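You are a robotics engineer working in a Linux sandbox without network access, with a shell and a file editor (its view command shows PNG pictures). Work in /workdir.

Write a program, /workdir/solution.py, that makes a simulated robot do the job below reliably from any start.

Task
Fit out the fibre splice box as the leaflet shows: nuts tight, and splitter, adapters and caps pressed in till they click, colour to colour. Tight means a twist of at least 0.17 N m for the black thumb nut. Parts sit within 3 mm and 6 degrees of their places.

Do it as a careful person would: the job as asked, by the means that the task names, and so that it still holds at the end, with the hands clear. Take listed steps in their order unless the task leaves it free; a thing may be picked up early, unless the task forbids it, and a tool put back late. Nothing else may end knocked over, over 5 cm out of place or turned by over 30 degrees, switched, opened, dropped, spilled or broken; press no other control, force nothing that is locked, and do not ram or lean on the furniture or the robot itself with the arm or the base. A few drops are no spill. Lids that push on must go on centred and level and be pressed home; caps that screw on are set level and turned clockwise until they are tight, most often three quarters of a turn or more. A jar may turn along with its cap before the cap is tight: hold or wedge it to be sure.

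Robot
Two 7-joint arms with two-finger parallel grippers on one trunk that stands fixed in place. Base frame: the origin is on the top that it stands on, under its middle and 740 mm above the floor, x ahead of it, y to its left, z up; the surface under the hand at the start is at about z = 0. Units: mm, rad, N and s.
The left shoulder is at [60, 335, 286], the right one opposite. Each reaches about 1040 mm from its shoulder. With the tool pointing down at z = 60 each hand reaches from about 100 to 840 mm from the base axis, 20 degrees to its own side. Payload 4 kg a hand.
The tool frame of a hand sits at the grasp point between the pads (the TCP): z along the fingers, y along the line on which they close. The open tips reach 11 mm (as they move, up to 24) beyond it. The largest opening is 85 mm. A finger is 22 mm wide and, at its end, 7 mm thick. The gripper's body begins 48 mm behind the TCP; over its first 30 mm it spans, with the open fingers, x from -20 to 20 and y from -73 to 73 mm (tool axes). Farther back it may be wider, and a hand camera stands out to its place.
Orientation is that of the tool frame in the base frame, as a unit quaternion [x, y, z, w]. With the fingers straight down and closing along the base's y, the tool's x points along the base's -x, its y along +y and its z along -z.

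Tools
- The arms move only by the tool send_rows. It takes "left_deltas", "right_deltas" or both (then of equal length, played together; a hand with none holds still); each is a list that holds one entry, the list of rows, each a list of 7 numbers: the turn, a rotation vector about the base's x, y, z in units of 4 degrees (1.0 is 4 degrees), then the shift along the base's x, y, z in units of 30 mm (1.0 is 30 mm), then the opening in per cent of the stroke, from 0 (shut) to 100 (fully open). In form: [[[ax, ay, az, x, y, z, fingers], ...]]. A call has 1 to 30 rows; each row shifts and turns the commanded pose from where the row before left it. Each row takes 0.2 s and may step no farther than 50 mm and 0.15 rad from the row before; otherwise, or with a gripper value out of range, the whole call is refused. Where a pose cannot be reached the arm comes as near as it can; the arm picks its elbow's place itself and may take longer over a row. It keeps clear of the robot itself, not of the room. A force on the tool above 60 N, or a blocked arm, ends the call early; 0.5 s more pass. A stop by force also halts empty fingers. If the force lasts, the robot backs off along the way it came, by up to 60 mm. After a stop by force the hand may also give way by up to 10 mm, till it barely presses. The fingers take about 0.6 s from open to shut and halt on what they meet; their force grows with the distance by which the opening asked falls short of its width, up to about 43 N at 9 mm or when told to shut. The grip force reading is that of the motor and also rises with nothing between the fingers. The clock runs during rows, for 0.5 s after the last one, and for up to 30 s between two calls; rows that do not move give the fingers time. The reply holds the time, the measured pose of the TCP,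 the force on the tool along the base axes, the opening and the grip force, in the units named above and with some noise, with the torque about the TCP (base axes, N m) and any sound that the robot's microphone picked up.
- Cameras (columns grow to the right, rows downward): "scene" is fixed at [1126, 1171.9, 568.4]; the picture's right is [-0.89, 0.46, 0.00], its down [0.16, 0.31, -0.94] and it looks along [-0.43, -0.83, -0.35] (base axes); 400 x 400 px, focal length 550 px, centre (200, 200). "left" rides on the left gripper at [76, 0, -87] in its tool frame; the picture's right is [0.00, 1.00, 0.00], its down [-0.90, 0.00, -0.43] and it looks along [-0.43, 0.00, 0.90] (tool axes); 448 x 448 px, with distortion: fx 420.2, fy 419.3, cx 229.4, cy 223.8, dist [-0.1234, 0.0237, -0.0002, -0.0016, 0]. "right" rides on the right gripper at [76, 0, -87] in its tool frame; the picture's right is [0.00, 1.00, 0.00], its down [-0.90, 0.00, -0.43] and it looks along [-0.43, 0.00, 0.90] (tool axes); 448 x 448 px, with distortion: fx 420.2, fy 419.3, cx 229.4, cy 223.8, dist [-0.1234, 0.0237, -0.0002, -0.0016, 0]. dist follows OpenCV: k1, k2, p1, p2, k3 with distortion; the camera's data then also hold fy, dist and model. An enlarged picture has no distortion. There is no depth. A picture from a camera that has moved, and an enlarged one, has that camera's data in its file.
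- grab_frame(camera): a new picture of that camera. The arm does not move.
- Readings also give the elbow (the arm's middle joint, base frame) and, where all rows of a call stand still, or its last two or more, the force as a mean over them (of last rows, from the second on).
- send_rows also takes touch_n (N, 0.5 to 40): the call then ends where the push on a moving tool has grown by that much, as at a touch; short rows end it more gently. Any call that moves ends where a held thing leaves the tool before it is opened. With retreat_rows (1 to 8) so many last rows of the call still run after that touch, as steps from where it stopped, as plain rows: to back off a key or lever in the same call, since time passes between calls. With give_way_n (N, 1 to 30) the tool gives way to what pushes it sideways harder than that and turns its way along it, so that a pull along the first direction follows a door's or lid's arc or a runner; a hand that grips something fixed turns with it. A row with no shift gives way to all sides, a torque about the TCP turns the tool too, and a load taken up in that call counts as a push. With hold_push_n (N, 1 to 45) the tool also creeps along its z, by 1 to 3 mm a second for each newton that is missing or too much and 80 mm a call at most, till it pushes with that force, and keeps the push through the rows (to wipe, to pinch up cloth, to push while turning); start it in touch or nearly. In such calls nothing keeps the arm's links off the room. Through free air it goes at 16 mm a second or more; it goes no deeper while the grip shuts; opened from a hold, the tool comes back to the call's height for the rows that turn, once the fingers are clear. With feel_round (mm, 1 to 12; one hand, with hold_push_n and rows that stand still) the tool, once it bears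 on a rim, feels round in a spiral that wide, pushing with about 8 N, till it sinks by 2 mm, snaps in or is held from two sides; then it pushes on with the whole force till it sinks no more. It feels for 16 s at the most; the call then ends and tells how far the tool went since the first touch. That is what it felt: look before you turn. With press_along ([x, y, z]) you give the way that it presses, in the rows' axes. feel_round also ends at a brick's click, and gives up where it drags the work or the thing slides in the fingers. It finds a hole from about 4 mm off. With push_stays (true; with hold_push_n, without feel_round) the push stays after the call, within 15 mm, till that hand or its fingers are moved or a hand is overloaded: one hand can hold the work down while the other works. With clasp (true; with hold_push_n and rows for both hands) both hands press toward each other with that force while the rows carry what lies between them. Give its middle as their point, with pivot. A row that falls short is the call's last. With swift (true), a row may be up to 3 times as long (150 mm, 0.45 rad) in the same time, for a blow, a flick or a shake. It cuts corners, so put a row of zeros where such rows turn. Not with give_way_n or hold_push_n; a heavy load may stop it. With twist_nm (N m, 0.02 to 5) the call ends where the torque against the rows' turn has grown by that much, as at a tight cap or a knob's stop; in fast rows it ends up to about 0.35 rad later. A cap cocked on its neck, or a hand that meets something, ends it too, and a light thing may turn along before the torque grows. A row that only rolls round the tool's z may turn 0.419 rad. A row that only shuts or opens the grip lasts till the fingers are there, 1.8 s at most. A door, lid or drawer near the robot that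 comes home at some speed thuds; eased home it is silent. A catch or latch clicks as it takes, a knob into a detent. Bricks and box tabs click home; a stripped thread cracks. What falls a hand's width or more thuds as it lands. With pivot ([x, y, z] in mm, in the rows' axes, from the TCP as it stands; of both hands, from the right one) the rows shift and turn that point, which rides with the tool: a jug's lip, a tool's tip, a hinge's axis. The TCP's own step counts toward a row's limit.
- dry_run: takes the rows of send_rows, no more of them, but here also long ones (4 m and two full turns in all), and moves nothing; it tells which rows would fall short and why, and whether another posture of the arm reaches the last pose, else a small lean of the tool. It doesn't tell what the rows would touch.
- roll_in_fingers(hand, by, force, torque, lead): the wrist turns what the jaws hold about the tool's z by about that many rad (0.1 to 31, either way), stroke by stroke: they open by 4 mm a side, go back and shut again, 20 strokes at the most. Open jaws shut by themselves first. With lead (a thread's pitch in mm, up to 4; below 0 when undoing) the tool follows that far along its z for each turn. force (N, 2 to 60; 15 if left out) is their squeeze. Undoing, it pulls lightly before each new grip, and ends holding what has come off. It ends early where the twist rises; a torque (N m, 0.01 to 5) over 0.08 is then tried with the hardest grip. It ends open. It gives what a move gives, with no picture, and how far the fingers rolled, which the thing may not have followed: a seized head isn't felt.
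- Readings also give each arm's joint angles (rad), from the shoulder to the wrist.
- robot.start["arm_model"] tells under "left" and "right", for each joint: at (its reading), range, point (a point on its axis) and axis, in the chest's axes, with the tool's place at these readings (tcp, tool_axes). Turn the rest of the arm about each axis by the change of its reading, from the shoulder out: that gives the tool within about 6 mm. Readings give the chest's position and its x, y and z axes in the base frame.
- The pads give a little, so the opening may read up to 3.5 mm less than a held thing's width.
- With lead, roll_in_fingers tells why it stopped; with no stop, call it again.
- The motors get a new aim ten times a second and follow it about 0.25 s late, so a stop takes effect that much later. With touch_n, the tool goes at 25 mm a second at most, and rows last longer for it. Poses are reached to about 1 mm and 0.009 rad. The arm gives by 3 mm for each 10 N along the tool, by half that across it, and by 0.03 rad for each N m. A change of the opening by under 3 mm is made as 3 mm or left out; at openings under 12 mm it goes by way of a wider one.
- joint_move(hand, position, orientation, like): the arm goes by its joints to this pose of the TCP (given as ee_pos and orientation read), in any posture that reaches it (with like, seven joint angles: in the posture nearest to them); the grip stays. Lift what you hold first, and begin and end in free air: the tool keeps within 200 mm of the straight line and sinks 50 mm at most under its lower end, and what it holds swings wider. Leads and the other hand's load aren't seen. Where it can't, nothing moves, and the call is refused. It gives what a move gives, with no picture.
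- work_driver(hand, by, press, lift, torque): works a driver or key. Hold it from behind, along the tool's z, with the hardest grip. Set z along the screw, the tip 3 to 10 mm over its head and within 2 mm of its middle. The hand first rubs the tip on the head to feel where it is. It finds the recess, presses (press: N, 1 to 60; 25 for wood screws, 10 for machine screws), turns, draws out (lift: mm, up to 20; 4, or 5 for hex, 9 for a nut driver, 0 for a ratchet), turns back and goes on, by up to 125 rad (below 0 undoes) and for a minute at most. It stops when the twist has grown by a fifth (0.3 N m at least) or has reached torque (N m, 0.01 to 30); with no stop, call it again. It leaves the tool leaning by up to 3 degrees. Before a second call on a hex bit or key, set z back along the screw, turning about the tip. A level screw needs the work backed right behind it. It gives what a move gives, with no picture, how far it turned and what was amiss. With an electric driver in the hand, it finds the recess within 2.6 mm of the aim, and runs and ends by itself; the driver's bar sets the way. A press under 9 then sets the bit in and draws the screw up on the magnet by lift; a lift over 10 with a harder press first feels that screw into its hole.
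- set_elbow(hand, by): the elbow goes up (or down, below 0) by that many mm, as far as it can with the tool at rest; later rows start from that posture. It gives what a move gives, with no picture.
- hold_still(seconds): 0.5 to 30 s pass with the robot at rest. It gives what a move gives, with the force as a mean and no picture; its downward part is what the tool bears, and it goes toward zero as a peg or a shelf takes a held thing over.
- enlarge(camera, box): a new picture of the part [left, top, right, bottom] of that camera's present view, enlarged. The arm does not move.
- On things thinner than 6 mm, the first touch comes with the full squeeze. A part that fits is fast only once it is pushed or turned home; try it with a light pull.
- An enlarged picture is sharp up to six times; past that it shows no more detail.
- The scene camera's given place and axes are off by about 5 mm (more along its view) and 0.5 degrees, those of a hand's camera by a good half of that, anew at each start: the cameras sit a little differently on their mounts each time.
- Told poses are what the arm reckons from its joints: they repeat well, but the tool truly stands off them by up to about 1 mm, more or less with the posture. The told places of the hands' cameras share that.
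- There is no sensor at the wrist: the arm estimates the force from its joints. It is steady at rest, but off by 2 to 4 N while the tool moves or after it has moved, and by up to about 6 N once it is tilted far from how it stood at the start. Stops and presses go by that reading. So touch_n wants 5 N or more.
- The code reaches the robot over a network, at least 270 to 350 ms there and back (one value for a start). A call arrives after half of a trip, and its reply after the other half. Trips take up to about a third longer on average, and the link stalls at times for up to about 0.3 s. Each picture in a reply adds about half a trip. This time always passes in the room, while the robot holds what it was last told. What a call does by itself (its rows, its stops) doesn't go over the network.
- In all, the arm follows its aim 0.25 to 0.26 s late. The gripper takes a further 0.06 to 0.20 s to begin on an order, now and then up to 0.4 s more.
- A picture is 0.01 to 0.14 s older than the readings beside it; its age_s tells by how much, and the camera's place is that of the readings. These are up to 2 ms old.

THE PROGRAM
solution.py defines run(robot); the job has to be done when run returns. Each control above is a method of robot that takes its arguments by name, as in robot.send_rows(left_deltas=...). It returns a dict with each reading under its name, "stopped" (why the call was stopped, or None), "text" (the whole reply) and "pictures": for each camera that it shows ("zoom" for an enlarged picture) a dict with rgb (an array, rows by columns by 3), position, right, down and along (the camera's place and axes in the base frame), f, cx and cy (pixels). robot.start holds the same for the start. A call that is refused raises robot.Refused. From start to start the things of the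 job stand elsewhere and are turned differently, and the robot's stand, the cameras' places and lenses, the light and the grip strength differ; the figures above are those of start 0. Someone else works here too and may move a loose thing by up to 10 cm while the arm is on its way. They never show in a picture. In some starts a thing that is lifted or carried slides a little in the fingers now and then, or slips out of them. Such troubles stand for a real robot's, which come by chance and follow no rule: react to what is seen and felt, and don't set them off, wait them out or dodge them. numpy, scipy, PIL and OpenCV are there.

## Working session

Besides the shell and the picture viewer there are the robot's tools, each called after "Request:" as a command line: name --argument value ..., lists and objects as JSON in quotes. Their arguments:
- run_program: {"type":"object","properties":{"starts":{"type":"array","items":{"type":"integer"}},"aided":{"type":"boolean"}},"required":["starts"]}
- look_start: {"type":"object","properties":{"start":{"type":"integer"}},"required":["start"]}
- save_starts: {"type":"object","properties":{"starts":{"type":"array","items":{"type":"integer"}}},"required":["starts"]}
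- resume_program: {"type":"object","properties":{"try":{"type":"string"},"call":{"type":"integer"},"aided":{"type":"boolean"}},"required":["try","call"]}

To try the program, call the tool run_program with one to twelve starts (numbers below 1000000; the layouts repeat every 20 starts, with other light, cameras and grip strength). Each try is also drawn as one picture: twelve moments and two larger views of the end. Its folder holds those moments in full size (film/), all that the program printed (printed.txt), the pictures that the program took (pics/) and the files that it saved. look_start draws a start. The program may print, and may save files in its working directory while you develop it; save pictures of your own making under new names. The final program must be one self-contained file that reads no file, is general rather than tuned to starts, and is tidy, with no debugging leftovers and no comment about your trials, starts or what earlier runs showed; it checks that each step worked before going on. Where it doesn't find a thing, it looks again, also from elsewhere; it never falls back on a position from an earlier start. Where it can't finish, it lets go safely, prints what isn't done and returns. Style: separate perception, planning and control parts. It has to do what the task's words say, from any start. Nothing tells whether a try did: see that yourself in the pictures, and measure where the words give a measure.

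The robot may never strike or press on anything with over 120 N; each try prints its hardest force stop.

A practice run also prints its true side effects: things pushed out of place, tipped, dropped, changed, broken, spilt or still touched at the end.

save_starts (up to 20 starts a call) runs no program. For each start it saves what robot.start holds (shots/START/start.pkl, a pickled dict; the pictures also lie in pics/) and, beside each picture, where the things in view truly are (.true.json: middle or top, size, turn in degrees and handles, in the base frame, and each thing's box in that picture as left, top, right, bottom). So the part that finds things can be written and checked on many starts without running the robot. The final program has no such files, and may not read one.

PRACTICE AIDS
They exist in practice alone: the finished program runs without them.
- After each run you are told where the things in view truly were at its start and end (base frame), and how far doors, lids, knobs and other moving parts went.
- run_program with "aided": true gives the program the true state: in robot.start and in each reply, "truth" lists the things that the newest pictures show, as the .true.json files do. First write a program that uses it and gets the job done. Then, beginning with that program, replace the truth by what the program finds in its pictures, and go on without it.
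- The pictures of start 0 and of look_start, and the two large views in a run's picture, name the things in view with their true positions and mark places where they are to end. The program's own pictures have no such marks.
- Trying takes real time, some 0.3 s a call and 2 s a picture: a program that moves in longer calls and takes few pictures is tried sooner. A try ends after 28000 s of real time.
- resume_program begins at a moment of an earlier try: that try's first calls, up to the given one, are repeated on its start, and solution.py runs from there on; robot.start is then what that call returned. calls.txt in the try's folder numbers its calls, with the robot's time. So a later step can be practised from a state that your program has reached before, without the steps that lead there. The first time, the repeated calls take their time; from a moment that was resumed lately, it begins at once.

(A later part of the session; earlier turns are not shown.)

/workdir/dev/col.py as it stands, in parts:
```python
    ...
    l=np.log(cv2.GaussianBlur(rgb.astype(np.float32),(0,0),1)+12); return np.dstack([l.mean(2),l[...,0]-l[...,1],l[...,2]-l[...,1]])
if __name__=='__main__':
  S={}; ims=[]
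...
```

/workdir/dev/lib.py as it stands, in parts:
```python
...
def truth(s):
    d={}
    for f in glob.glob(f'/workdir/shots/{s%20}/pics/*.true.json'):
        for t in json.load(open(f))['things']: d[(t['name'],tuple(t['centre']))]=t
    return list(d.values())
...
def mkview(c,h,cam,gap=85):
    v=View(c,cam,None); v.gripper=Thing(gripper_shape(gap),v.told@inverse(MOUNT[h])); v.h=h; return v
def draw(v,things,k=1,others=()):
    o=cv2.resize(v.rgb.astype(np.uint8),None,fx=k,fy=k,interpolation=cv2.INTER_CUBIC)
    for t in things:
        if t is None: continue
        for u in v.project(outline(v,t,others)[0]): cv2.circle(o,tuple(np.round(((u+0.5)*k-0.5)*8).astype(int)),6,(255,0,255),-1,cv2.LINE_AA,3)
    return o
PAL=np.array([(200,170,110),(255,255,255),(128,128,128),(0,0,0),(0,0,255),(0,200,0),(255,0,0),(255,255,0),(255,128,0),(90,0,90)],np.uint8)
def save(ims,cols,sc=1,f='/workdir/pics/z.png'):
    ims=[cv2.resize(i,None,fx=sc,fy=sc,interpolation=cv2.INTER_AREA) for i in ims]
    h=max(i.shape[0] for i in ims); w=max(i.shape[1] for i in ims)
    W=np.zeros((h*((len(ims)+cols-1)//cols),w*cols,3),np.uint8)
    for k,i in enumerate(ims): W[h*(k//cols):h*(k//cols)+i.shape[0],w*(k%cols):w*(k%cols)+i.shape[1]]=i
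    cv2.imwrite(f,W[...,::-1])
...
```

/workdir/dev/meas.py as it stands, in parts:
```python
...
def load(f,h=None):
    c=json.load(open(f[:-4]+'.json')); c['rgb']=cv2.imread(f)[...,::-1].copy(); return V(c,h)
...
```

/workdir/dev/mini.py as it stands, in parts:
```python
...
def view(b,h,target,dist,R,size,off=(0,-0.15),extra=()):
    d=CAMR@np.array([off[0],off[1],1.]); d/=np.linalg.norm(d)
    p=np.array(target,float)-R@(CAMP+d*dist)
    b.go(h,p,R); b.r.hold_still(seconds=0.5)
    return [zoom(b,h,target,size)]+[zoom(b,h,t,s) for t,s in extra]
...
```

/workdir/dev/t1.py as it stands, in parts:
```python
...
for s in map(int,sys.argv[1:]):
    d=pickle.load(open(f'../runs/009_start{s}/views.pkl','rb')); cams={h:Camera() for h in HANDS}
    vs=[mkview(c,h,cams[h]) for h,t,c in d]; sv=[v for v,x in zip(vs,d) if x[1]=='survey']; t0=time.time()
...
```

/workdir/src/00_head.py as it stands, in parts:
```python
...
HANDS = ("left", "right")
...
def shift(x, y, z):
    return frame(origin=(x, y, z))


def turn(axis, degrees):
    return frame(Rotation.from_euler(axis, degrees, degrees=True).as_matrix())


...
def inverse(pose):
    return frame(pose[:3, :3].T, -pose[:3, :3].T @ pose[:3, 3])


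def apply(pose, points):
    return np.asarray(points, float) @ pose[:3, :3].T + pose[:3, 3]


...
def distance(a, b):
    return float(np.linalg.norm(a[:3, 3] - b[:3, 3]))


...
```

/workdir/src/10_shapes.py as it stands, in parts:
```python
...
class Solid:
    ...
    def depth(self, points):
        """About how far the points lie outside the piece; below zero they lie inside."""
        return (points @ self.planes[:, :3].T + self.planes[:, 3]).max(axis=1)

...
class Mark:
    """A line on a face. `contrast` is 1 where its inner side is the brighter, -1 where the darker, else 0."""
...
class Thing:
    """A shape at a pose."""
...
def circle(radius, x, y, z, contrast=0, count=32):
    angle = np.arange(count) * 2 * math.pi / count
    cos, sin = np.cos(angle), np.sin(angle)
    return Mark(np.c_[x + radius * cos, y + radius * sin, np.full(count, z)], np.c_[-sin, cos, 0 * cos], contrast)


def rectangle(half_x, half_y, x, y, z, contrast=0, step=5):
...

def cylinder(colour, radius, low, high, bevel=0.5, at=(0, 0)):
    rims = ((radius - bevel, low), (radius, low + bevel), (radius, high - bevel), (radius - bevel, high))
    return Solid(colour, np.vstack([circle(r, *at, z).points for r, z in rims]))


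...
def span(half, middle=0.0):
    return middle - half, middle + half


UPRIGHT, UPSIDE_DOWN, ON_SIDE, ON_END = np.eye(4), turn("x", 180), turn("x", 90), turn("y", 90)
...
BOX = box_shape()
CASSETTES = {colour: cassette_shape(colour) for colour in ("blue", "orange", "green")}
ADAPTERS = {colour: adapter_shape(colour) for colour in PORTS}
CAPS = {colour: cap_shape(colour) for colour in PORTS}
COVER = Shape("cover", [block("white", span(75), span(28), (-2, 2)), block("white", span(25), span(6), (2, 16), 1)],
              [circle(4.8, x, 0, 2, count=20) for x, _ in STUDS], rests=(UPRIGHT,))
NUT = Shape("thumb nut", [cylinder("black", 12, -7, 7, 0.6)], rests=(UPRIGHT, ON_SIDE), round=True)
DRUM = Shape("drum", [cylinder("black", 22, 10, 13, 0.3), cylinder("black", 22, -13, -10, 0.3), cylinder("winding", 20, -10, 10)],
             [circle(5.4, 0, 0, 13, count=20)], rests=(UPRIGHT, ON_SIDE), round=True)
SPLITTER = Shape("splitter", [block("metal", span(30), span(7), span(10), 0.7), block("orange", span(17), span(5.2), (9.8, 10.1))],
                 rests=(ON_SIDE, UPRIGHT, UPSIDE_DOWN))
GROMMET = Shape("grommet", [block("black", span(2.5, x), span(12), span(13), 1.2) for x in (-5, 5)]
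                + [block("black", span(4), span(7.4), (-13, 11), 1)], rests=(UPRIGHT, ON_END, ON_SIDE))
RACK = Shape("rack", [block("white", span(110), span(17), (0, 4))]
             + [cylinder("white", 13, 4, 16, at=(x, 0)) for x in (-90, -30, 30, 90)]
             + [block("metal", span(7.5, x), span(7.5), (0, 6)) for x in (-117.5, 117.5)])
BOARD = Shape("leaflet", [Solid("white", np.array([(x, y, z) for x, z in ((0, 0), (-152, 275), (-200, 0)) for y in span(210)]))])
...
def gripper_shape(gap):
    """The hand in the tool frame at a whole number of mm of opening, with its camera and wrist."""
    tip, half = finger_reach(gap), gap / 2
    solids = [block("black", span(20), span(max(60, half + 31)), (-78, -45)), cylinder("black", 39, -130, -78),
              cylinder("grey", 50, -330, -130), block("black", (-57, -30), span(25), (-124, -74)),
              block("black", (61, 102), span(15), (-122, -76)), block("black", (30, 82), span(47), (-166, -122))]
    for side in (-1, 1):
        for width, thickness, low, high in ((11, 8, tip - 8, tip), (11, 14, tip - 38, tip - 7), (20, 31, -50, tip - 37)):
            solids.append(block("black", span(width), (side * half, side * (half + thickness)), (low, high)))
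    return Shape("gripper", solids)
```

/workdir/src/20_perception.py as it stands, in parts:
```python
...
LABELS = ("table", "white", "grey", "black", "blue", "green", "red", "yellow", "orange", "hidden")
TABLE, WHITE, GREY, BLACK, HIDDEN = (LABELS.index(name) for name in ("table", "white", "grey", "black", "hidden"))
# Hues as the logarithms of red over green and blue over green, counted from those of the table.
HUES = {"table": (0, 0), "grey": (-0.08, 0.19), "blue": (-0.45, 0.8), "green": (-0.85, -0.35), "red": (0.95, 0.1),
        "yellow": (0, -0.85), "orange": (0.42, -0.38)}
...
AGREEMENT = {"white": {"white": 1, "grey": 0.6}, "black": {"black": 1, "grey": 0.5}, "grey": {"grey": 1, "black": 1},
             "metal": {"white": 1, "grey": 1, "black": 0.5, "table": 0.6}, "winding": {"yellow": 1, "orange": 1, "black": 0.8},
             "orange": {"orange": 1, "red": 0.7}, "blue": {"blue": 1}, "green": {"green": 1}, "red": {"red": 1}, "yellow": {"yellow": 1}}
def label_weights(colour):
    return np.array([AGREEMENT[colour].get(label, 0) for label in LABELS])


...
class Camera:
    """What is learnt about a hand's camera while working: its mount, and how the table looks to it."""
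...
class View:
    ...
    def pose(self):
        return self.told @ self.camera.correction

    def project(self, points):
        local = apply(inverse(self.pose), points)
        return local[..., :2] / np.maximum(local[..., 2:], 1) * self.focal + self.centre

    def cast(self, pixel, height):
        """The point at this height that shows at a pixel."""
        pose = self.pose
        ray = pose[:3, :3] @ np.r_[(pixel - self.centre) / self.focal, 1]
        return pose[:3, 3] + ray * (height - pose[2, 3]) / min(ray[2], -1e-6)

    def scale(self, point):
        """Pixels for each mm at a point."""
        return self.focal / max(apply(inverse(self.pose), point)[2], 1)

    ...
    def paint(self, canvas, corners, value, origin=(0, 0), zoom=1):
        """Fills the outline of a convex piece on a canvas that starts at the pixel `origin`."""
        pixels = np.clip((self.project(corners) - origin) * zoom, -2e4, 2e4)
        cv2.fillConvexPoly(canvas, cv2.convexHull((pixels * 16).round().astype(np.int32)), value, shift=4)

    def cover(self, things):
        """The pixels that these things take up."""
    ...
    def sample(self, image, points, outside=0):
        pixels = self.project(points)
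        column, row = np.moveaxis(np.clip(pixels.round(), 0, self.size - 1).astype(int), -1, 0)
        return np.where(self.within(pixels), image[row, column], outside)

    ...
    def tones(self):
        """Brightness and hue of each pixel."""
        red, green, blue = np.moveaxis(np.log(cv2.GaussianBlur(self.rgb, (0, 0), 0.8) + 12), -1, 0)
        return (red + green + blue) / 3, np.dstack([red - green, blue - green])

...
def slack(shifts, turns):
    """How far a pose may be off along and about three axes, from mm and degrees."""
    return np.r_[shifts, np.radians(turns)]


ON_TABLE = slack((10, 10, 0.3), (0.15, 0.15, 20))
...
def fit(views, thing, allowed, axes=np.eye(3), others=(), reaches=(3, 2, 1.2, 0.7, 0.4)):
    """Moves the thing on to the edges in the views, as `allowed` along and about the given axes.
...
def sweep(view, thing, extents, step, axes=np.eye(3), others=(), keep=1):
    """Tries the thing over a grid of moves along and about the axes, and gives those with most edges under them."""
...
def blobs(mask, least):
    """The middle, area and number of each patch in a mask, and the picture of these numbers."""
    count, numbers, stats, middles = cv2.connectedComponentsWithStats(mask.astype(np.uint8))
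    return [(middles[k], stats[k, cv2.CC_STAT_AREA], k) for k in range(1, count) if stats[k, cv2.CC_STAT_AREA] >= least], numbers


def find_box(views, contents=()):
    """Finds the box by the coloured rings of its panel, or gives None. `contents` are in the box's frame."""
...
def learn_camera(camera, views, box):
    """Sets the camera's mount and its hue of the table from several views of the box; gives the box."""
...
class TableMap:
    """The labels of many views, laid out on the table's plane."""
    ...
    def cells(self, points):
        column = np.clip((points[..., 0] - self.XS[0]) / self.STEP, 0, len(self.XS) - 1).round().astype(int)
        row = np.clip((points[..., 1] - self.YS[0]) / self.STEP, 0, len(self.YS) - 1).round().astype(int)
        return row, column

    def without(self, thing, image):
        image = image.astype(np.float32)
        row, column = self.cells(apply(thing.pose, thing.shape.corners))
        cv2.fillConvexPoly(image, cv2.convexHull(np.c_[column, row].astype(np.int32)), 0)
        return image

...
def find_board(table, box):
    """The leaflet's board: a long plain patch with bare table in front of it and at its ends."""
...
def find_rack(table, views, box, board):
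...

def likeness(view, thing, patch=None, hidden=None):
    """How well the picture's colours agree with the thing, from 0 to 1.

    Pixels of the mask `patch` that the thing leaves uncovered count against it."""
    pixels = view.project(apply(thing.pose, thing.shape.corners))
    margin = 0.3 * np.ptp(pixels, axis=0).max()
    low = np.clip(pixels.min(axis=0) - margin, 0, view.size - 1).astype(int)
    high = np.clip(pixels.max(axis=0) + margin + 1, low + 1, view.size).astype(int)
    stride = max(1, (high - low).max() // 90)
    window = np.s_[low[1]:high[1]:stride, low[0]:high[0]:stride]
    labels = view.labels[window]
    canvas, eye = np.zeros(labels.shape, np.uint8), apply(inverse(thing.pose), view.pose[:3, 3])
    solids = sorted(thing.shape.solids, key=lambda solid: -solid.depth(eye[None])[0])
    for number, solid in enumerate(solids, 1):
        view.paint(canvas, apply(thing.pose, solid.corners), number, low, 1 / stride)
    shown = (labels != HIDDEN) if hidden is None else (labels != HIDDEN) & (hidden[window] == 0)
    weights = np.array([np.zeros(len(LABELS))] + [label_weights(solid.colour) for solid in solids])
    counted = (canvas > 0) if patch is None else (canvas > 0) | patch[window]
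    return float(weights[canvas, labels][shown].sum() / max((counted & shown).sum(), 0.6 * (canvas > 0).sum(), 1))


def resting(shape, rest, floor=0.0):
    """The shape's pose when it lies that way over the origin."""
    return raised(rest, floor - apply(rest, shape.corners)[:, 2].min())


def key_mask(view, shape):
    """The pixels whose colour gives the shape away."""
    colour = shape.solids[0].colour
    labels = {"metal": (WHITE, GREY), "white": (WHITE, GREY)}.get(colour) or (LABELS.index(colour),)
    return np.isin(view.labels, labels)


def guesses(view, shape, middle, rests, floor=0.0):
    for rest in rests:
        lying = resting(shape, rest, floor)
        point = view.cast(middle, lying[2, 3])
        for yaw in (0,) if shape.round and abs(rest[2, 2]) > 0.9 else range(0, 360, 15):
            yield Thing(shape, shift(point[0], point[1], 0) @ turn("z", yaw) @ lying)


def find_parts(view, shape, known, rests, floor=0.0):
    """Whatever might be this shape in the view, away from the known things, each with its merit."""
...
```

View /workdir/pics/z.png

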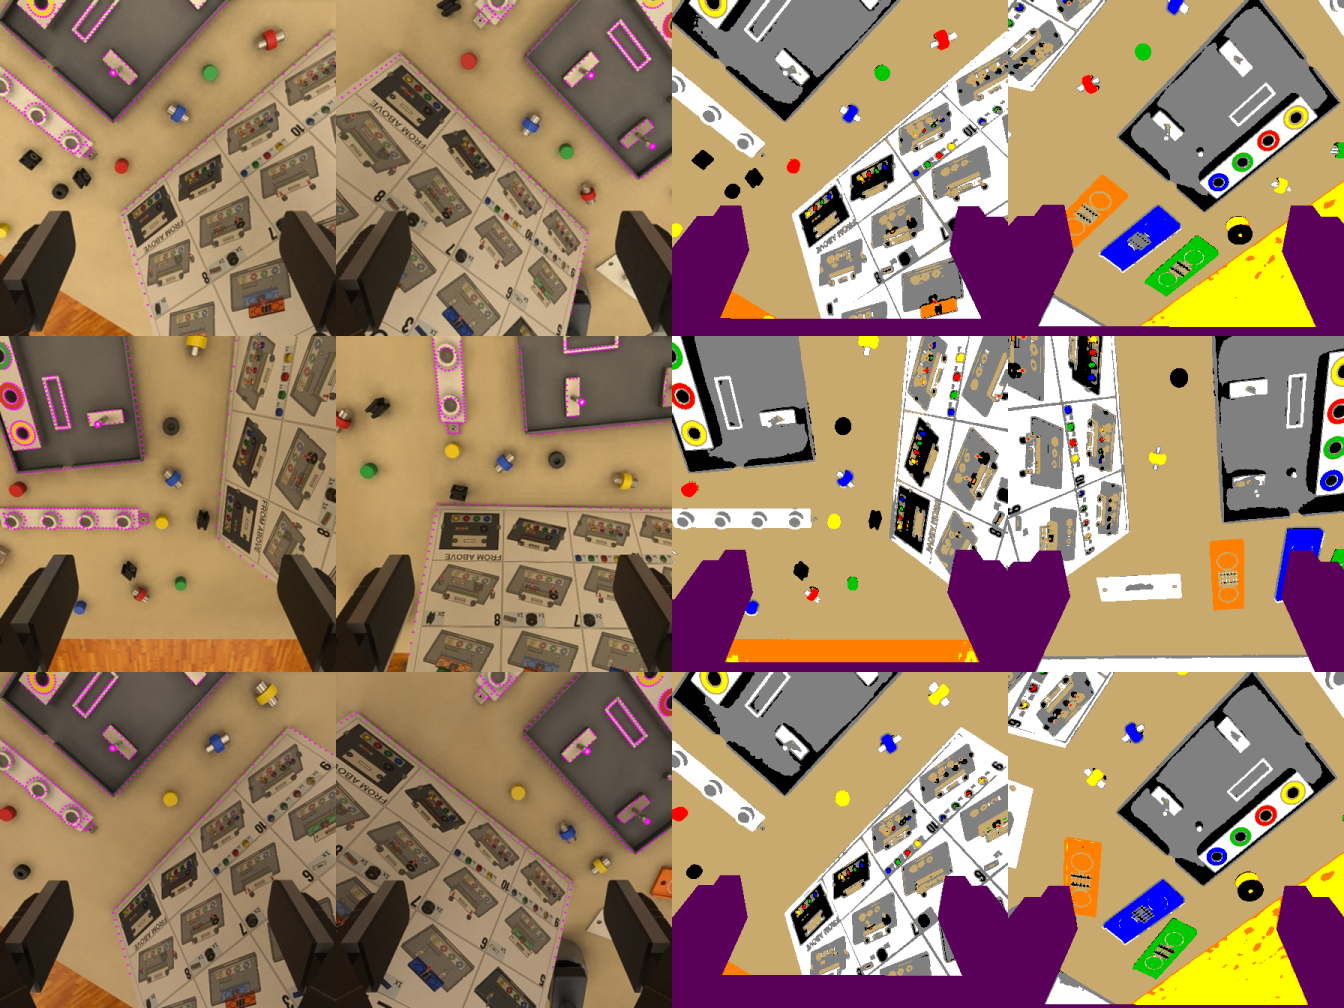

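```bash
cd /workdir; sed -i 's/span(max(60, half + 31)), (-78, -45))/span(max(60, half + 31)), (-78, -47))/' src/10_shapes.py
cat >> src/20_perception.py <<'E'

def take_stock(views, table, wanted, known):
    """Finds the wanted shapes lying on the table; a shape that is wanted twice is listed twice."""
    sightings = [(merit, thing, view) for view in views for shape in dict.fromkeys(wanted)
                 for merit, thing in find_parts(view, shape, known, shape.rests) if table.surrounds(thing)]
    hidden = {view: view.cover([*known, view.gripper]) for view in views}
    rated = []
    for merit, thing, _ in sightings:
        agreeing = {view: other_merit for other_merit, other, view in sightings
                    if other.shape is thing.shape and distance(other.pose, thing.pose) < 10}
        corners = apply(thing.pose, thing.shape.corners)
        clear = [view for view in views if not view.sample(hidden[view], corners, 1).any()] or list(agreeing)
        rated.append((sum(agreeing.get(view, 0) for view in clear) / (len(clear) + 0.2) + 0.05 * merit, thing))
    stock, wanted = [], list(wanted)
    for merit, thing in sorted(rated, key=lambda pair: -pair[0]):
        if merit > 0.35 and thing.shape in wanted and all(distance(thing.pose, other.pose) > 15 for other in stock):
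            stock.append(thing)
            wanted.remove(thing.shape)
            thing.merit = merit
    return stock

E
python3 - <<'E'
p='/workdir/src/20_perception.py'; s=open(p).read()
s=s.replace('''    def without(self, thing, image):''','''    def surrounds(self, thing):
        """Whether there is enough bare table around the thing for it to be lying on the table."""
        around = circle(thing.shape.radius + 6, *thing.pose[:3, 3]).points
        return self.bare[self.cells(around)].mean() > 0.25

    def without(self, thing, image):''')
open(p,'w').write(s)
E
cat > dev/t2.py <<'E'
from lib import *
import os
ALL=[*CASSETTES.values(),COVER,NUT,NUT,DRUM,SPLITTER,GROMMET,GROMMET,*ADAPTERS.values(),*CAPS.values()]
def tname(n): return n.replace('splice ','').replace('bulkhead ','').replace('sealing ','').replace('cable ','').replace('slack fibre ','').replace('cassette cover','cover')
def setup(s):
    d=pickle.load(open(glob.glob(f'../runs/0*_start{s}/views.pkl')[-1] if 0 else f'../runs/009_start{s}/views.pkl','rb')); cams={h:Camera() for h in HANDS}
    vs=[mkview(c,h,cams[h]) for h,t,c in d]; sv=[v for v,x in zip(vs,d) if x[1]=='survey']
    f=f'/tmp/setup{s}.pkl'
    if not os.path.exists(f):
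        box=find_box(sv)
        for h in HANDS: b=learn_camera(cams[h],[v for v,x in zip(vs,d) if x[0]==h and x[1]=='cal'],box)
        tm=TableMap(sv); board=find_board(tm,b); rack=find_rack(tm,sv,b,board)
        pickle.dump(([(cams[h].correction,cams[h].table_hue) for h in HANDS],b.pose,board.pose,rack.pose),open(f,'wb'))
    c,b,board,rack=pickle.load(open(f,'rb'))
    for h,x in zip(HANDS,c): cams[h].correction,cams[h].table_hue=x
    return sv,TableMap(sv),[Thing(BOX,b),Thing(BOARD,board),Thing(RACK,rack)]
if __name__=='__main__':
  ims=[]
  for s in map(int,sys.argv[1:]):
    sv,tm,known=setup(s); t0=time.time(); st=take_stock(sv,tm,ALL,known); o=[]
    pickle.dump([(t.shape.name,t.pose) for t in st+known],open(f'/tmp/stock{s}.pkl','wb'))
    for t in st:
        tr=[x for x in truth(s) if tname(x['name'])==t.shape.name]
        e=min([np.linalg.norm(np.array(x['centre'][:2])-t.pose[:2,3]) for x in tr]) if tr else -1
        rest=int(np.argmax([r[2,:3]@t.pose[2,:3] for r in t.shape.rests]))
        if e>2.5 or t.merit<0.6 or rest: o.append(f'{t.shape.name} e{e:.1f} m{t.merit:.2f} r{rest}')
        if t.shape in (SPLITTER,):
            v=min(sv,key=lambda v:np.linalg.norm(v.project(t.pose[:3,3])-(224,170))); u=np.clip(v.project(t.pose[:3,3]).astype(int)-40,0,367); w=np.s_[u[1]*2:u[1]*2+160,u[0]*2:u[0]*2+160]
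            ims+=[draw(v,st,2)[w],cv2.resize(PAL[v.labels],None,fx=2,fy=2,interpolation=0)[w]]
    print(s,len(st),round(time.time()-t0),'missing',[x.name for x in set(ALL) if ALL.count(x)>sum(t.shape is x for t in st)],o)
  save(ims,6)
E
cd dev; python3 t2.py 1 2 5 7 9 10 13 14 18 19
```

```text
1 18 5 missing [] ['thumb nut e-1.0 m0.73 r1', 'green cap e1.2 m0.65 r1', 'blue cap e1.4 m0.63 r1', 'red cap e3.7 m0.62 r1', 'orange cassette e11.3 m0.59 r1', 'yellow adapter e0.3 m0.58 r0', 'green adapter e3.1 m0.57 r0', 'green cassette e2.4 m0.56 r1', 'blue cassette e7.3 m0.55 r1', 'drum e0.4 m0.53 r1', 'blue adapter e1.1 m0.53 r0', 'red adapter e0.8 m0.52 r0', 'grommet e125.6 m0.50 r0']
2 18 5 missing [] ['thumb nut e-1.0 m0.72 r1', 'red cap e0.8 m0.65 r1', 'blue cassette e7.6 m0.65 r1', 'splitter e-1.0 m0.62 r2', 'yellow adapter e2.8 m0.60 r0', 'red adapter e1.7 m0.60 r0', 'green cassette e8.2 m0.60 r1', 'blue cap e2.2 m0.59 r1', 'drum e0.2 m0.59 r0', 'orange cassette e42.5 m0.53 r0', 'grommet e54.8 m0.51 r0']
5 18 5 missing [] ['thumb nut e-1.0 m0.75 r1', 'cover e2.9 m0.74 r0', 'green cap e3.2 m0.67 r1', 'blue cap e2.5 m0.66 r1', 'red cap e0.5 m0.61 r1', 'green cassette e10.1 m0.55 r1', 'orange cassette e37.8 m0.53 r0', 'red adapter e2.9 m0.53 r0', 'green adapter e1.7 m0.52 r0', 'blue cassette e7.6 m0.52 r1', 'drum e2.4 m0.50 r1', 'grommet e135.4 m0.50 r0']
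7 18 6 missing [] ['red cap e0.7 m0.73 r1', 'blue cassette e7.6 m0.63 r1', 'green cassette e8.4 m0.59 r1', 'blue cap e2.0 m0.56 r1', 'orange cassette e5.0 m0.51 r0']
9 18 6 missing [] ['blue cap e1.0 m0.68 r1', 'splitter e-1.0 m0.65 r2', 'green cassette e3.0 m0.65 r1', 'red cap e2.0 m0.64 r1', 'green cap e1.2 m0.63 r1', 'cover e6.5 m0.56 r0', 'drum e1.0 m0.54 r1', 'blue adapter e1.2 m0.54 r0', 'blue cassette e8.6 m0.52 r1', 'orange cassette e4.9 m0.49 r0']
10 18 7 missing [] ['red cap e2.3 m0.65 r1', 'green cap e1.3 m0.64 r1', 'blue cap e0.6 m0.64 r1', 'blue cassette e8.3 m0.61 r1', 'cover e7.6 m0.59 r0', 'red adapter e1.6 m0.54 r0', 'green cassette e8.1 m0.53 r1', 'blue adapter e0.7 m0.50 r0', 'orange cassette e39.9 m0.44 r0']
13 18 6 missing [] ['splitter e-1.0 m0.83 r2', 'thumb nut e-1.0 m0.72 r1', 'green cap e4.7 m0.68 r1', 'blue cap e2.4 m0.66 r1', 'green cassette e2.3 m0.63 r1', 'red adapter e1.2 m0.59 r0', 'cover e6.2 m0.56 r0', 'blue cassette e6.7 m0.49 r1', 'drum e5.8 m0.46 r1', 'orange cassette e11.6 m0.43 r1']
14 18 6 missing [] ['grommet e0.4 m0.80 r2', 'green cap e0.4 m0.69 r1', 'blue cassette e1.2 m0.67 r1', 'red cap e1.1 m0.59 r1', 'green adapter e0.4 m0.55 r0', 'orange cassette e1.8 m0.50 r1', 'green cassette e10.9 m0.50 r1']
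18 18 6 missing [] ['grommet e1.2 m0.75 r2', 'thumb nut e-1.0 m0.70 r1', 'red cap e1.5 m0.67 r1', 'blue cap e0.7 m0.65 r1', 'red adapter e2.6 m0.61 r0', 'blue cassette e10.0 m0.61 r1', 'green cassette e12.8 m0.55 r1', 'yellow adapter e0.9 m0.55 r0', 'orange cassette e2.5 m0.52 r1', 'cover e8.2 m0.50 r0', 'yellow cap e3.2 m0.49 r1', 'drum e0.9 m0.47 r1', 'grommet e73.5 m0.46 r0']
19 18 5 missing [] ['splitter e-1.0 m0.82 r2', 'green adapter e0.5 m0.60 r0', 'green cassette e7.2 m0.58 r1', 'blue cassette e8.0 m0.58 r1', 'red cap e2.8 m0.58 r1', 'green cap e1.6 m0.57 r1', 'orange cassette e11.8 m0.50 r1']
```

View /workdir/pics/z.png

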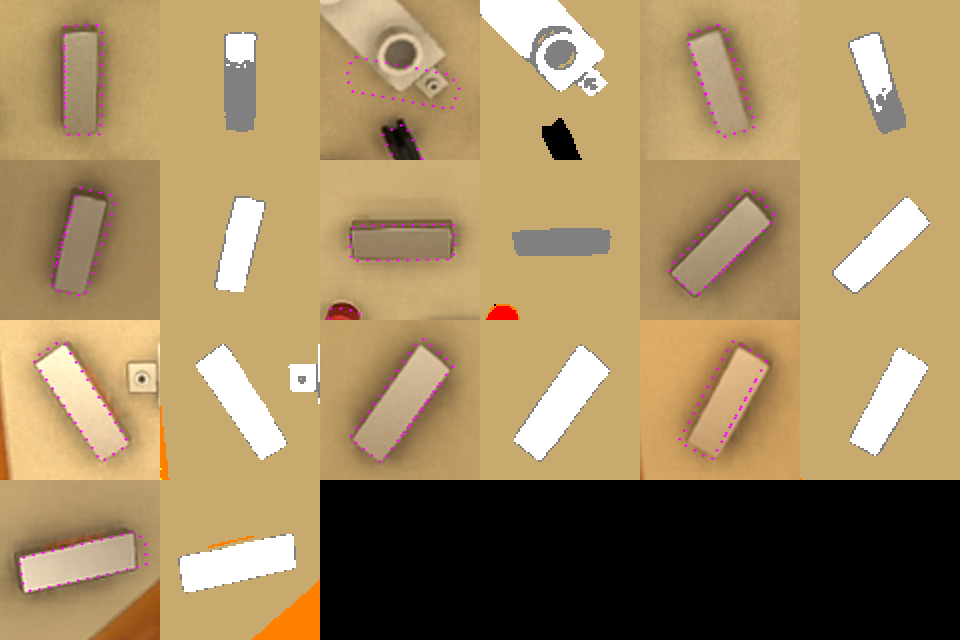

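```bash
cd /workdir; python3 - <<'E'
p='/workdir/src/20_perception.py'; s=open(p).read()
a=s.index('def likeness('); b=s.index('def resting(')
s=s[:a]+'''def likeness(view, thing, patch=None, hidden=None):
    """How well the picture's colours agree with the thing, from 0 to 1.

    Pixels of the mask `patch` that the thing leaves uncovered count against it."""
    pixels = view.project(apply(thing.pose, thing.shape.corners))
    side = 1.5 * np.ptp(pixels, axis=0).max()
    low, zoom = (pixels.min(axis=0) + pixels.max(axis=0) - side) / 2, 96 / side
    columns, rows = (low[:, None] + np.arange(96) / zoom).round().astype(int)
    window = np.ix_(np.clip(rows, 0, view.size[1] - 1), np.clip(columns, 0, view.size[0] - 1))
    labels = view.labels[window]
    shown = (labels != HIDDEN) & (window[0] == rows[:, None]) & (window[1] == columns)
    if hidden is not None:
        shown &= hidden[window] == 0
    canvas, eye = np.zeros(labels.shape, np.uint8), apply(inverse(thing.pose), view.pose[:3, 3])
    solids = sorted(thing.shape.solids, key=lambda solid: -solid.depth(eye[None])[0])
    for number, solid in enumerate(solids, 1):
        view.paint(canvas, apply(thing.pose, solid.corners), number, low, zoom)
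    weights = np.array([np.zeros(len(LABELS))] + [label_weights(solid.colour) for solid in solids])
    counted = (canvas > 0) if patch is None else (canvas > 0) | patch[window]
    return float(weights[canvas, labels][shown].sum() / max((counted & shown).sum(), 0.75 * (canvas > 0).sum(), 1))


'''+s[b:]
a=s.index('def guesses('); b=s.index('def take_stock(')
s=s[:a]+'''def find_parts(view, shape, known, floor=0.0):
    """Whatever might be this shape in the view, away from the known things, each with its merit."""
    hidden = cv2.dilate(view.cover(known), np.ones((3, 3)))
    patches, numbers = blobs(key_mask(view, shape) & (hidden == 0), 25)
    sides = np.sort(np.ptp(shape.corners if shape.solids[0].colour == "black" else shape.solids[0].corners, axis=0))
    found = []
    for _, _, number in patches:
        patch = numbers == number
        hull = cv2.moments(cv2.convexHull(cv2.findNonZero(patch.astype(np.uint8))))
        middle = np.array([hull["m10"], hull["m01"]]) / max(hull["m00"], 1)
        if not 0.4 * sides[0] * sides[1] < hull["m00"] / view.scale(view.cast(middle, floor + 10)) ** 2 < 2 * sides[1] * sides[2]:
            continue
        for rest in shape.rests:
            lying = resting(shape, rest, floor)
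            yaws = (0,) if shape.round and abs(rest[2, 2]) > 0.9 else range(0, 360, 6 if shape.radius > 50 else 15)
            guesses = [Thing(shape, shift(*view.cast(middle, lying[2, 3])[:2], 0) @ turn("z", yaw) @ lying) for yaw in yaws]
            guess = max(guesses, key=lambda thing: likeness(view, thing, patch, hidden))
            if likeness(view, guess, patch, hidden) < 0.4:
                continue
            if shape.radius > 25:
                guess = sweep(view, guess, slack((8, 8, 0), (0, 0, 4)), 2, others=known)[0]
            thing, support = fit([view], guess, ON_TABLE, others=known)
            merit = likeness(view, thing, patch, hidden) * (0.6 + 0.4 * support)
            found.append((merit * (1 if rest is shape.rests[0] else 0.88), thing))
    return found


'''+s[b:]
s=s.replace("find_parts(view, shape, known, shape.rests)","find_parts(view, shape, known)")
s=s.replace('''        agreeing = {view: other_merit for other_merit, other, view in sightings
                    if other.shape is thing.shape and distance(other.pose, thing.pose) < 10}
''','''        agreeing = {view: other_merit for other_merit, other, view in sightings
                    if other.shape is thing.shape and distance(other.pose, thing.pose) < 10}
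''')
s=s.replace('''    hidden = {view: view.cover([*known''','''    sightings.sort(key=lambda sighting: sighting[0])
    hidden = {view: view.cover([*known''')
open(p,'w').write(s)
E
cd dev; python3 t2.py 1 2 5 7 9 10 13 14 18 19
```

```text
1 18 12 missing [] ['red cap e3.7 m0.76 r1', 'grommet e2.7 m0.75 r0', 'blue adapter e1.5 m0.59 r0', 'green adapter e6.3 m0.59 r1', 'red adapter e0.8 m0.57 r0', 'yellow adapter e0.4 m0.51 r0']
2 17 11 missing ['splitter'] ['thumb nut e-1.0 m0.85 r1', 'yellow adapter e2.7 m0.65 r0', 'red adapter e1.9 m0.59 r0', 'orange cassette e1.4 m0.58 r1']
5 18 11 missing [] ['red adapter e1.7 m0.59 r0', 'green adapter e1.7 m0.53 r0']
7 18 12 missing [] ['splitter e-1.0 m0.64 r2']
9 18 13 missing [] ['splitter e-1.0 m0.52 r2']
10 18 13 missing [] ['splitter e-1.0 m0.79 r2', 'red adapter e1.7 m0.56 r0', 'blue adapter e0.4 m0.54 r0']
13 18 12 missing [] ['splitter e-1.0 m0.72 r2', 'green cassette e2.7 m0.66 r0', 'blue adapter e3.0 m0.60 r0', 'green adapter e1.0 m0.57 r0']
14 18 12 missing [] ['red adapter e0.1 m0.56 r0', 'green adapter e0.5 m0.56 r0']
18 18 12 missing [] ['yellow adapter e0.9 m0.56 r0']
19 18 11 missing [] ['splitter e-1.0 m0.74 r2', 'green adapter e0.5 m0.59 r0']
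```

View /workdir/pics/z.png

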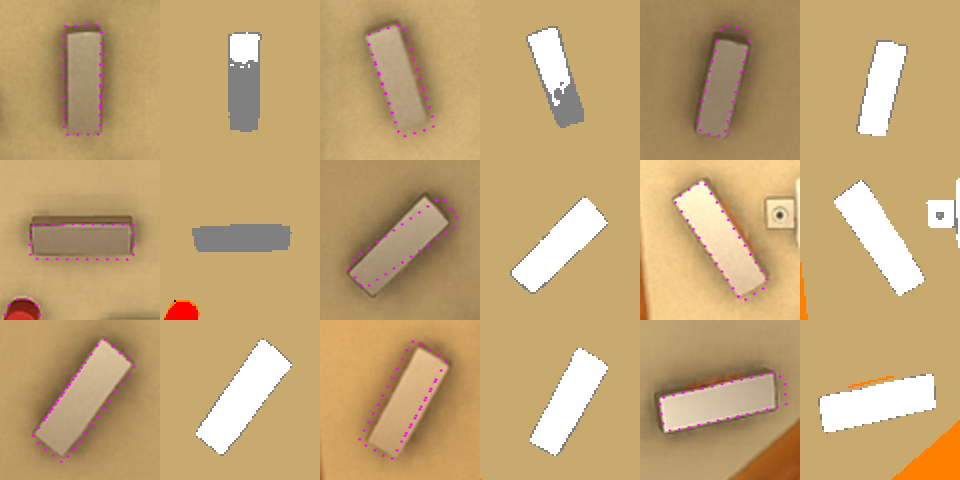

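```bash
cd /workdir; python3 - <<'E'
p='/workdir/src/20_perception.py'; s=open(p).read()
s=s.replace('''    for number, solid in enumerate(solids, 1):
        view.paint(canvas, apply(thing.pose, solid.corners), number, low, zoom)
''','''    for number, solid in enumerate(solids, 1):
        corners = apply(thing.pose, solid.corners)
        if solid.colour == "metal":     # its flanks mirror whatever is around them
            view.paint(canvas, corners, 255, low, zoom)
            corners = corners[corners[:, 2] >= corners[:, 2].mean()]
        view.paint(canvas, corners, number, low, zoom)
    shown &= canvas != 255
    canvas[canvas == 255] = 0
''')
s=s.replace('''max((counted & shown).sum(), 0.75 * (canvas > 0).sum(), 1))''','''max((counted & shown).sum(), 0.75 * (canvas > 0).sum(), 1))''')
s=s.replace('''"metal": {"white": 1, "grey": 1, "black": 0.5, "table": 0.6}''','''"metal": {"white": 1, "grey": 1, "black": 0.5, "table": 0.3}''')
s=s.replace('''            guesses = [Thing(shape, shift(*view.cast(middle, lying[2, 3])[:2], 0) @ turn("z", yaw) @ lying) for yaw in yaws]
''','''            height = lying[2, 3] + (lying[2, 3] - floor) * (shape.solids[0].colour == "metal")
            guesses = [Thing(shape, shift(*view.cast(middle, height)[:2], 0) @ turn("z", yaw) @ lying) for yaw in yaws]
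''')
s=s.replace("            if shape.radius > 25:\n","            if shape.radius > 50:\n")
s=s.replace("thing, support = fit([view], guess, ON_TABLE, others=known)","thing, support = fit([view], guess, ON_TABLE, others=known, reaches=(2, 1.2, 0.7, 0.4))")
open(p,'w').write(s)
p='/workdir/src/10_shapes.py'; s=open(p).read()
s=s.replace('''def cylinder(colour''','''def cuboid(half_x, half_y, half_z):
    """The long and the short edges of a block about the origin."""
    faces = [rectangle(half_x, half_y, 0, 0, z, step=2) for z in (-half_z, half_z)]
    heights = np.linspace(-half_z, half_z, 9)[1:-1]
    posts = np.array(list(itertools.product(span(half_x), span(half_y), heights)))
    return [*faces, Mark(posts, np.tile((0.0, 0.0, 1.0), (len(posts), 1)))]


def cylinder(colour''')
s=s.replace('''                 rests=(ON_SIDE, UPRIGHT, UPSIDE_DOWN))
GROMMET''','''                 cuboid(29.8, 6.8, 9.8), traced=False, rests=(ON_SIDE, UPRIGHT, UPSIDE_DOWN))
GROMMET''')
open(p,'w').write(s)
E
cd dev; python3 t2.py 1 2 5 7 9 10 13 14 18 19; cp ../pics/z.png ../pics/z2.png; python3 - <<'E'
from t2 import *
sv,tm,known=setup(2); st=take_stock(sv,tm,ALL,known)
save([draw(v,st) for v in sv],4,0.75)
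E
```

```text
1 18 12 missing [] ['red cap e3.7 m0.76 r1', 'grommet e4.9 m0.75 r2', 'yellow adapter e0.3 m0.52 r0', 'green adapter e5.5 m0.52 r1', 'red adapter e1.8 m0.48 r0']
2 17 11 missing ['splitter'] ['thumb nut e-1.0 m0.85 r1', 'yellow adapter e2.5 m0.60 r0', 'drum e0.3 m0.59 r0', 'orange cassette e2.7 m0.57 r0', 'red adapter e1.2 m0.51 r0']
5 18 11 missing [] ['blue adapter e1.2 m0.58 r0', 'red adapter e1.7 m0.55 r0', 'drum e4.6 m0.51 r0', 'green adapter e1.7 m0.49 r0']
7 18 12 missing [] ['red adapter e0.5 m0.59 r0']
9 18 12 missing [] ['drum e6.7 m0.75 r0', 'yellow adapter e0.5 m0.60 r0', 'green adapter e1.1 m0.60 r0', 'blue adapter e1.7 m0.57 r0', 'splitter e-1.0 m0.57 r0']
10 18 12 missing [] ['yellow adapter e1.4 m0.59 r0', 'blue adapter e0.5 m0.54 r0', 'red adapter e1.7 m0.50 r0']
13 18 10 missing [] ['green cassette e2.7 m0.66 r0', 'blue adapter e1.1 m0.60 r0', 'red adapter e1.6 m0.52 r0', 'green adapter e1.0 m0.51 r0', 'drum e4.2 m0.47 r0']
14 18 11 missing [] ['blue adapter e2.2 m0.56 r0', 'red adapter e0.3 m0.55 r0', 'green adapter e0.5 m0.52 r0']
18 18 11 missing [] ['splitter e-1.0 m0.72 r2', 'red adapter e1.7 m0.58 r0', 'yellow adapter e2.6 m0.46 r0', 'drum e5.2 m0.44 r0']
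19 18 10 missing [] ['cover e2.6 m0.72 r0', 'green adapter e0.6 m0.57 r0']
```

View /workdir/pics/z.png

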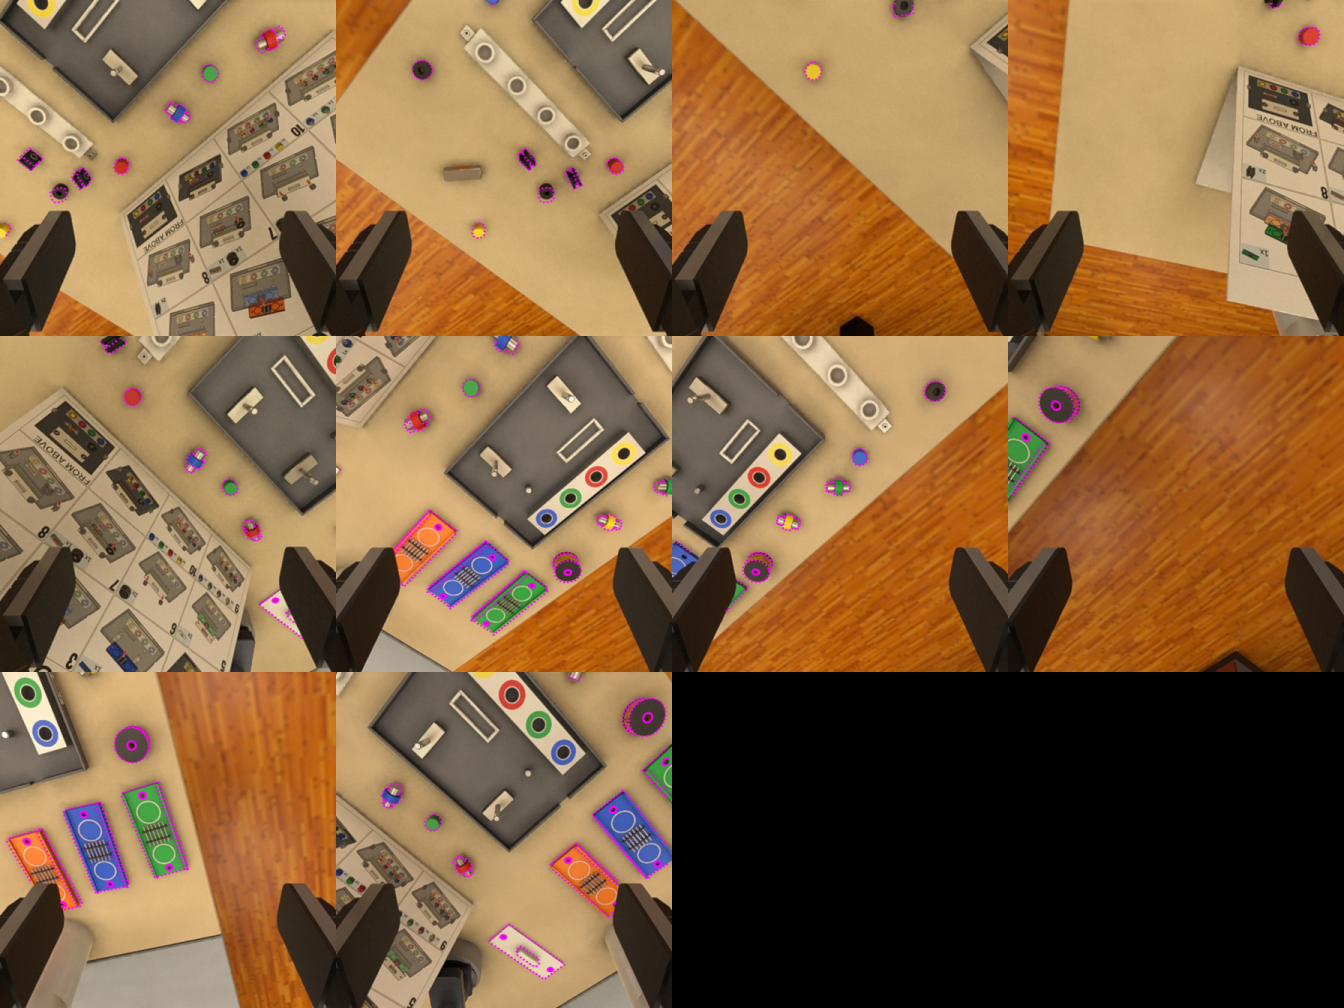

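```bash
cd /workdir/dev; python3 - <<'E'
from t2 import *
sv,tm,known=setup(2); ims=[]
v=sv[1]; f=find_parts(v,SPLITTER,known); print([(round(m,2),ps(t.pose)) for m,t in f])
def crop(v,t,things,k=4,r=36):
    u=np.clip(v.project(t).astype(int)-r,0,447-2*r); w=np.s_[u[1]*k:(u[1]+2*r)*k,u[0]*k:(u[0]+2*r)*k]
    return [draw(v,things,k)[w],cv2.resize(PAL[v.labels],None,fx=k,fy=k,interpolation=0)[w]]
p=v.cast(np.array([168,229]),14); ims+=crop(v,p,[t for m,t in f]); print(p); h=v.tones[1][229,160:180:3]-v.camera.table_hue; print(h)
for s,sh in ((9,DRUM),(18,DRUM),(1,ADAPTERS['green']),(18,ADAPTERS['yellow']),(1,CAPS['red'])):
    sv,tm,known=setup(s); t=[Thing(sh,p) for n,p in pickle.load(open(f'/tmp/stock{s}.pkl','rb')) if n==sh.name][0]
    v=min(sv,key=lambda v:np.linalg.norm(v.project(t.pose[:3,3])-(224,170)))
    f=[x for x in find_parts(v,sh,known) if distance(x[1].pose,t.pose)<15]; print([(round(m,2),ps(t.pose)) for m,t in f]); ims+=crop(v,t.pose[:3,3],[f[0][1]])
save(ims,4)
E
```

```text
[]
[664.52 162.05  14.  ]
[[0.02 0.11]
 [0.03 0.11]
 [0.02 0.11]
 [0.02 0.11]
 [0.03 0.1 ]
 [0.02 0.11]
 [0.03 0.1 ]]
[(0.87, '(555.2,-91.6,13.0 y-7.3 z[-0. -0.  1.])'), (0.49, '(554.4,-89.9,22.0 y164.7 z[0.26 0.96 0.  ])')]
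[(0.48, '(673.2,-206.0,13.0 y0.6 z[-0.  0.  1.])'), (0.49, '(671.5,-201.2,22.0 y74.5 z[ 0.96 -0.27  0.  ])')]
[(0.6, '(411.0,351.4,12.3 y-163.4 z[-0.29  0.96  0.  ])')]
[(0.52, '(659.3,-127.1,12.3 y44.2 z[ 0.7  -0.72 -0.  ])'), (0.29, '(657.7,-123.8,18.0 y-7.0 z[-0. -0.  1.])')]
[(0.77, '(345.1,134.7,8.5 y4.6 z[ 0. -0.  1.])'), (0.57, '(344.4,135.3,10.5 y-7.3 z[-0.13 -0.99 -0.  ])')]
```

View /workdir/pics/z.png

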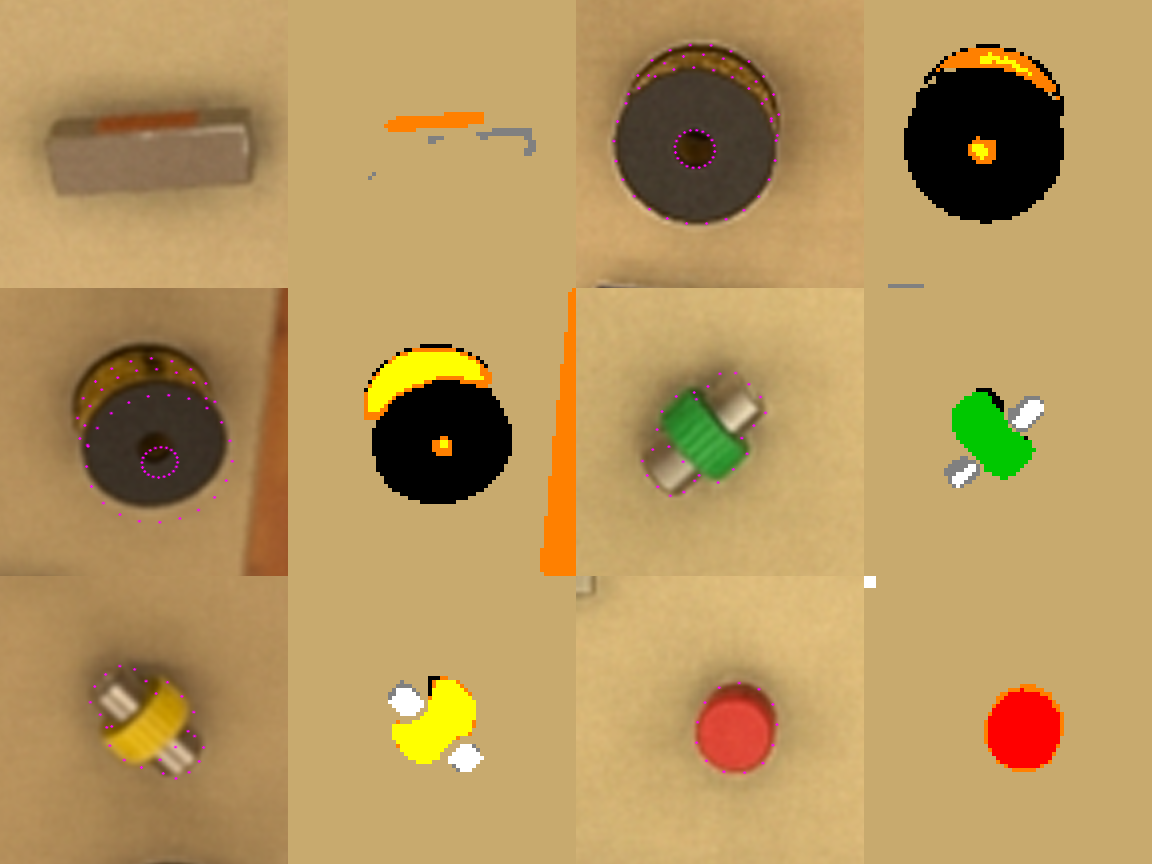

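```bash
cd /workdir; python3 - <<'E'
p='/workdir/src/20_perception.py'; s=open(p).read()
s=s.replace('''HUES = {"table": (0, 0), "grey": (-0.08, 0.19),''','''HUES = {"table": (0, 0), "grey": (-0.02, 0.15),''')
s=s.replace("corners = corners[corners[:, 2] >= corners[:, 2].mean()]","corners = corners[corners[:, 2] >= corners[:, 2].max() - 0.15 * np.ptp(corners[:, 2])]")
s=s.replace('''            height = lying[2, 3] + (lying[2, 3] - floor) * (shape.solids[0].colour == "metal")
''','''            height = floor + 1.4 * (lying[2, 3] - floor)
''')
s=s.replace('''            if shape.radius > 50:
                guess = sweep(view, guess, slack((8, 8, 0), (0, 0, 4)), 2, others=known)[0]
''','''            reach = min(8, 0.25 * shape.radius)
            guess = sweep(view, guess, slack((reach, reach, 0), (0, 0, 0 if len(yaws) == 1 else 5)), reach / 4, others=known)[0]
''')
s=s.replace("if likeness(view, guess, patch, hidden) < 0.4:","if likeness(view, guess, patch, hidden) < 0.35:")
s=s.replace('''if other.shape is thing.shape and distance(other.pose, thing.pose) < 10}''','''if other.shape is thing.shape and distance(other.pose, thing.pose) < 10 and abs(other.pose[2, 3] - thing.pose[2, 3]) < 0.7}''')
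s=s.replace('''0.05 * merit, thing))''','''0.05 * merit, thing, list(agreeing)))''')
s=s.replace('''    for merit, thing in sorted(rated, key=lambda pair: -pair[0]):''','''    for merit, thing, seen_in in sorted(rated, key=lambda entry: -entry[0]):''')
s=s.replace('''            stock.append(thing)
            wanted.remove(thing.shape)
            thing.merit = merit
''','''            stock.append(fit(seen_in, thing, ON_TABLE, others=known, reaches=(3, 2, 1.5))[0])
            wanted.remove(thing.shape)
            stock[-1].merit = merit
''')
s=s.replace("merit > 0.35 and","merit > 0.3 and")
open(p,'w').write(s)
E
cd dev; python3 t2.py 1 2 5 7 9 10 13 14 18 19
```

```text
1 18 15 missing [] []
2 18 14 missing [] ['red adapter e3.8 m0.62 r0', 'green adapter e5.0 m0.55 r0']
5 18 14 missing [] ['blue adapter e4.4 m0.67 r0', 'green adapter e1.1 m0.58 r0', 'red adapter e1.4 m0.57 r0', 'yellow adapter e0.6 m0.55 r0']
7 18 15 missing [] ['yellow adapter e3.2 m0.57 r0']
9 18 15 missing [] ['yellow adapter e0.3 m0.59 r0', 'splitter e-1.0 m0.49 r2']
10 18 16 missing [] ['green adapter e3.8 m0.57 r0', 'red adapter e1.2 m0.55 r0']
13 18 14 missing [] ['green cassette e2.7 m0.66 r0', 'red adapter e3.4 m0.64 r0', 'blue adapter e7.0 m0.55 r0']
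14 18 15 missing [] ['red adapter e0.6 m0.58 r0', 'green adapter e1.9 m0.53 r0', 'yellow adapter e3.0 m0.53 r0']
18 18 15 missing [] ['yellow adapter e1.2 m0.56 r0']
19 18 13 missing [] ['green adapter e0.6 m0.55 r0']
```

```bash
cd /workdir; cat > solution.py <<'E'
import numpy as np
def run(robot):
    z=[0,0,0,0,0,0,100]
    r=robot.dry_run(left_deltas=[[[0,0,0,3,0,-3,100],[0,0,0,15,0,0,100]]]); print({k:v for k,v in r.items() if not k.startswith(('left','right','chest'))})
    r=robot.dry_run(left_deltas=[[[0,0,0,3,0,-3,100]]]); print({k:v for k,v in r.items() if not k.startswith(('left','right','chest'))})
    r=robot.dry_run(right_deltas=[[[0,0,0,-5,-4,-8,100],[0,0,0,-6,0,0,100]]]); print(r['text'])
    r=robot.dry_run(right_deltas=[[[0,0,0,-1,8,2,100],[0,0,0,-2,6,0,100]]]); print(r['text'])
    r=robot.dry_run(right_deltas=[[[0,0,30,0,0,0,100]]]); print(r['text'])
    r=robot.set_elbow(hand='right',by=200); print(r['text'])
    r=robot.send_rows(left_deltas=[[[0,0,0,0,0,0,0]]]); print(r['text']); print(list(r))
    print({k:(v if k!='rgb' else v.shape) for k,v in robot.start['pictures']['left'].items()})
    r=robot.enlarge(camera='left',box=[150.5,250.2,300.5,400.2]); print(list(r),r['text']); print({k:(v if k!='rgb' else v.shape) for k,v in r['pictures']['zoom'].items()})
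E
```

```text
(no output)
```

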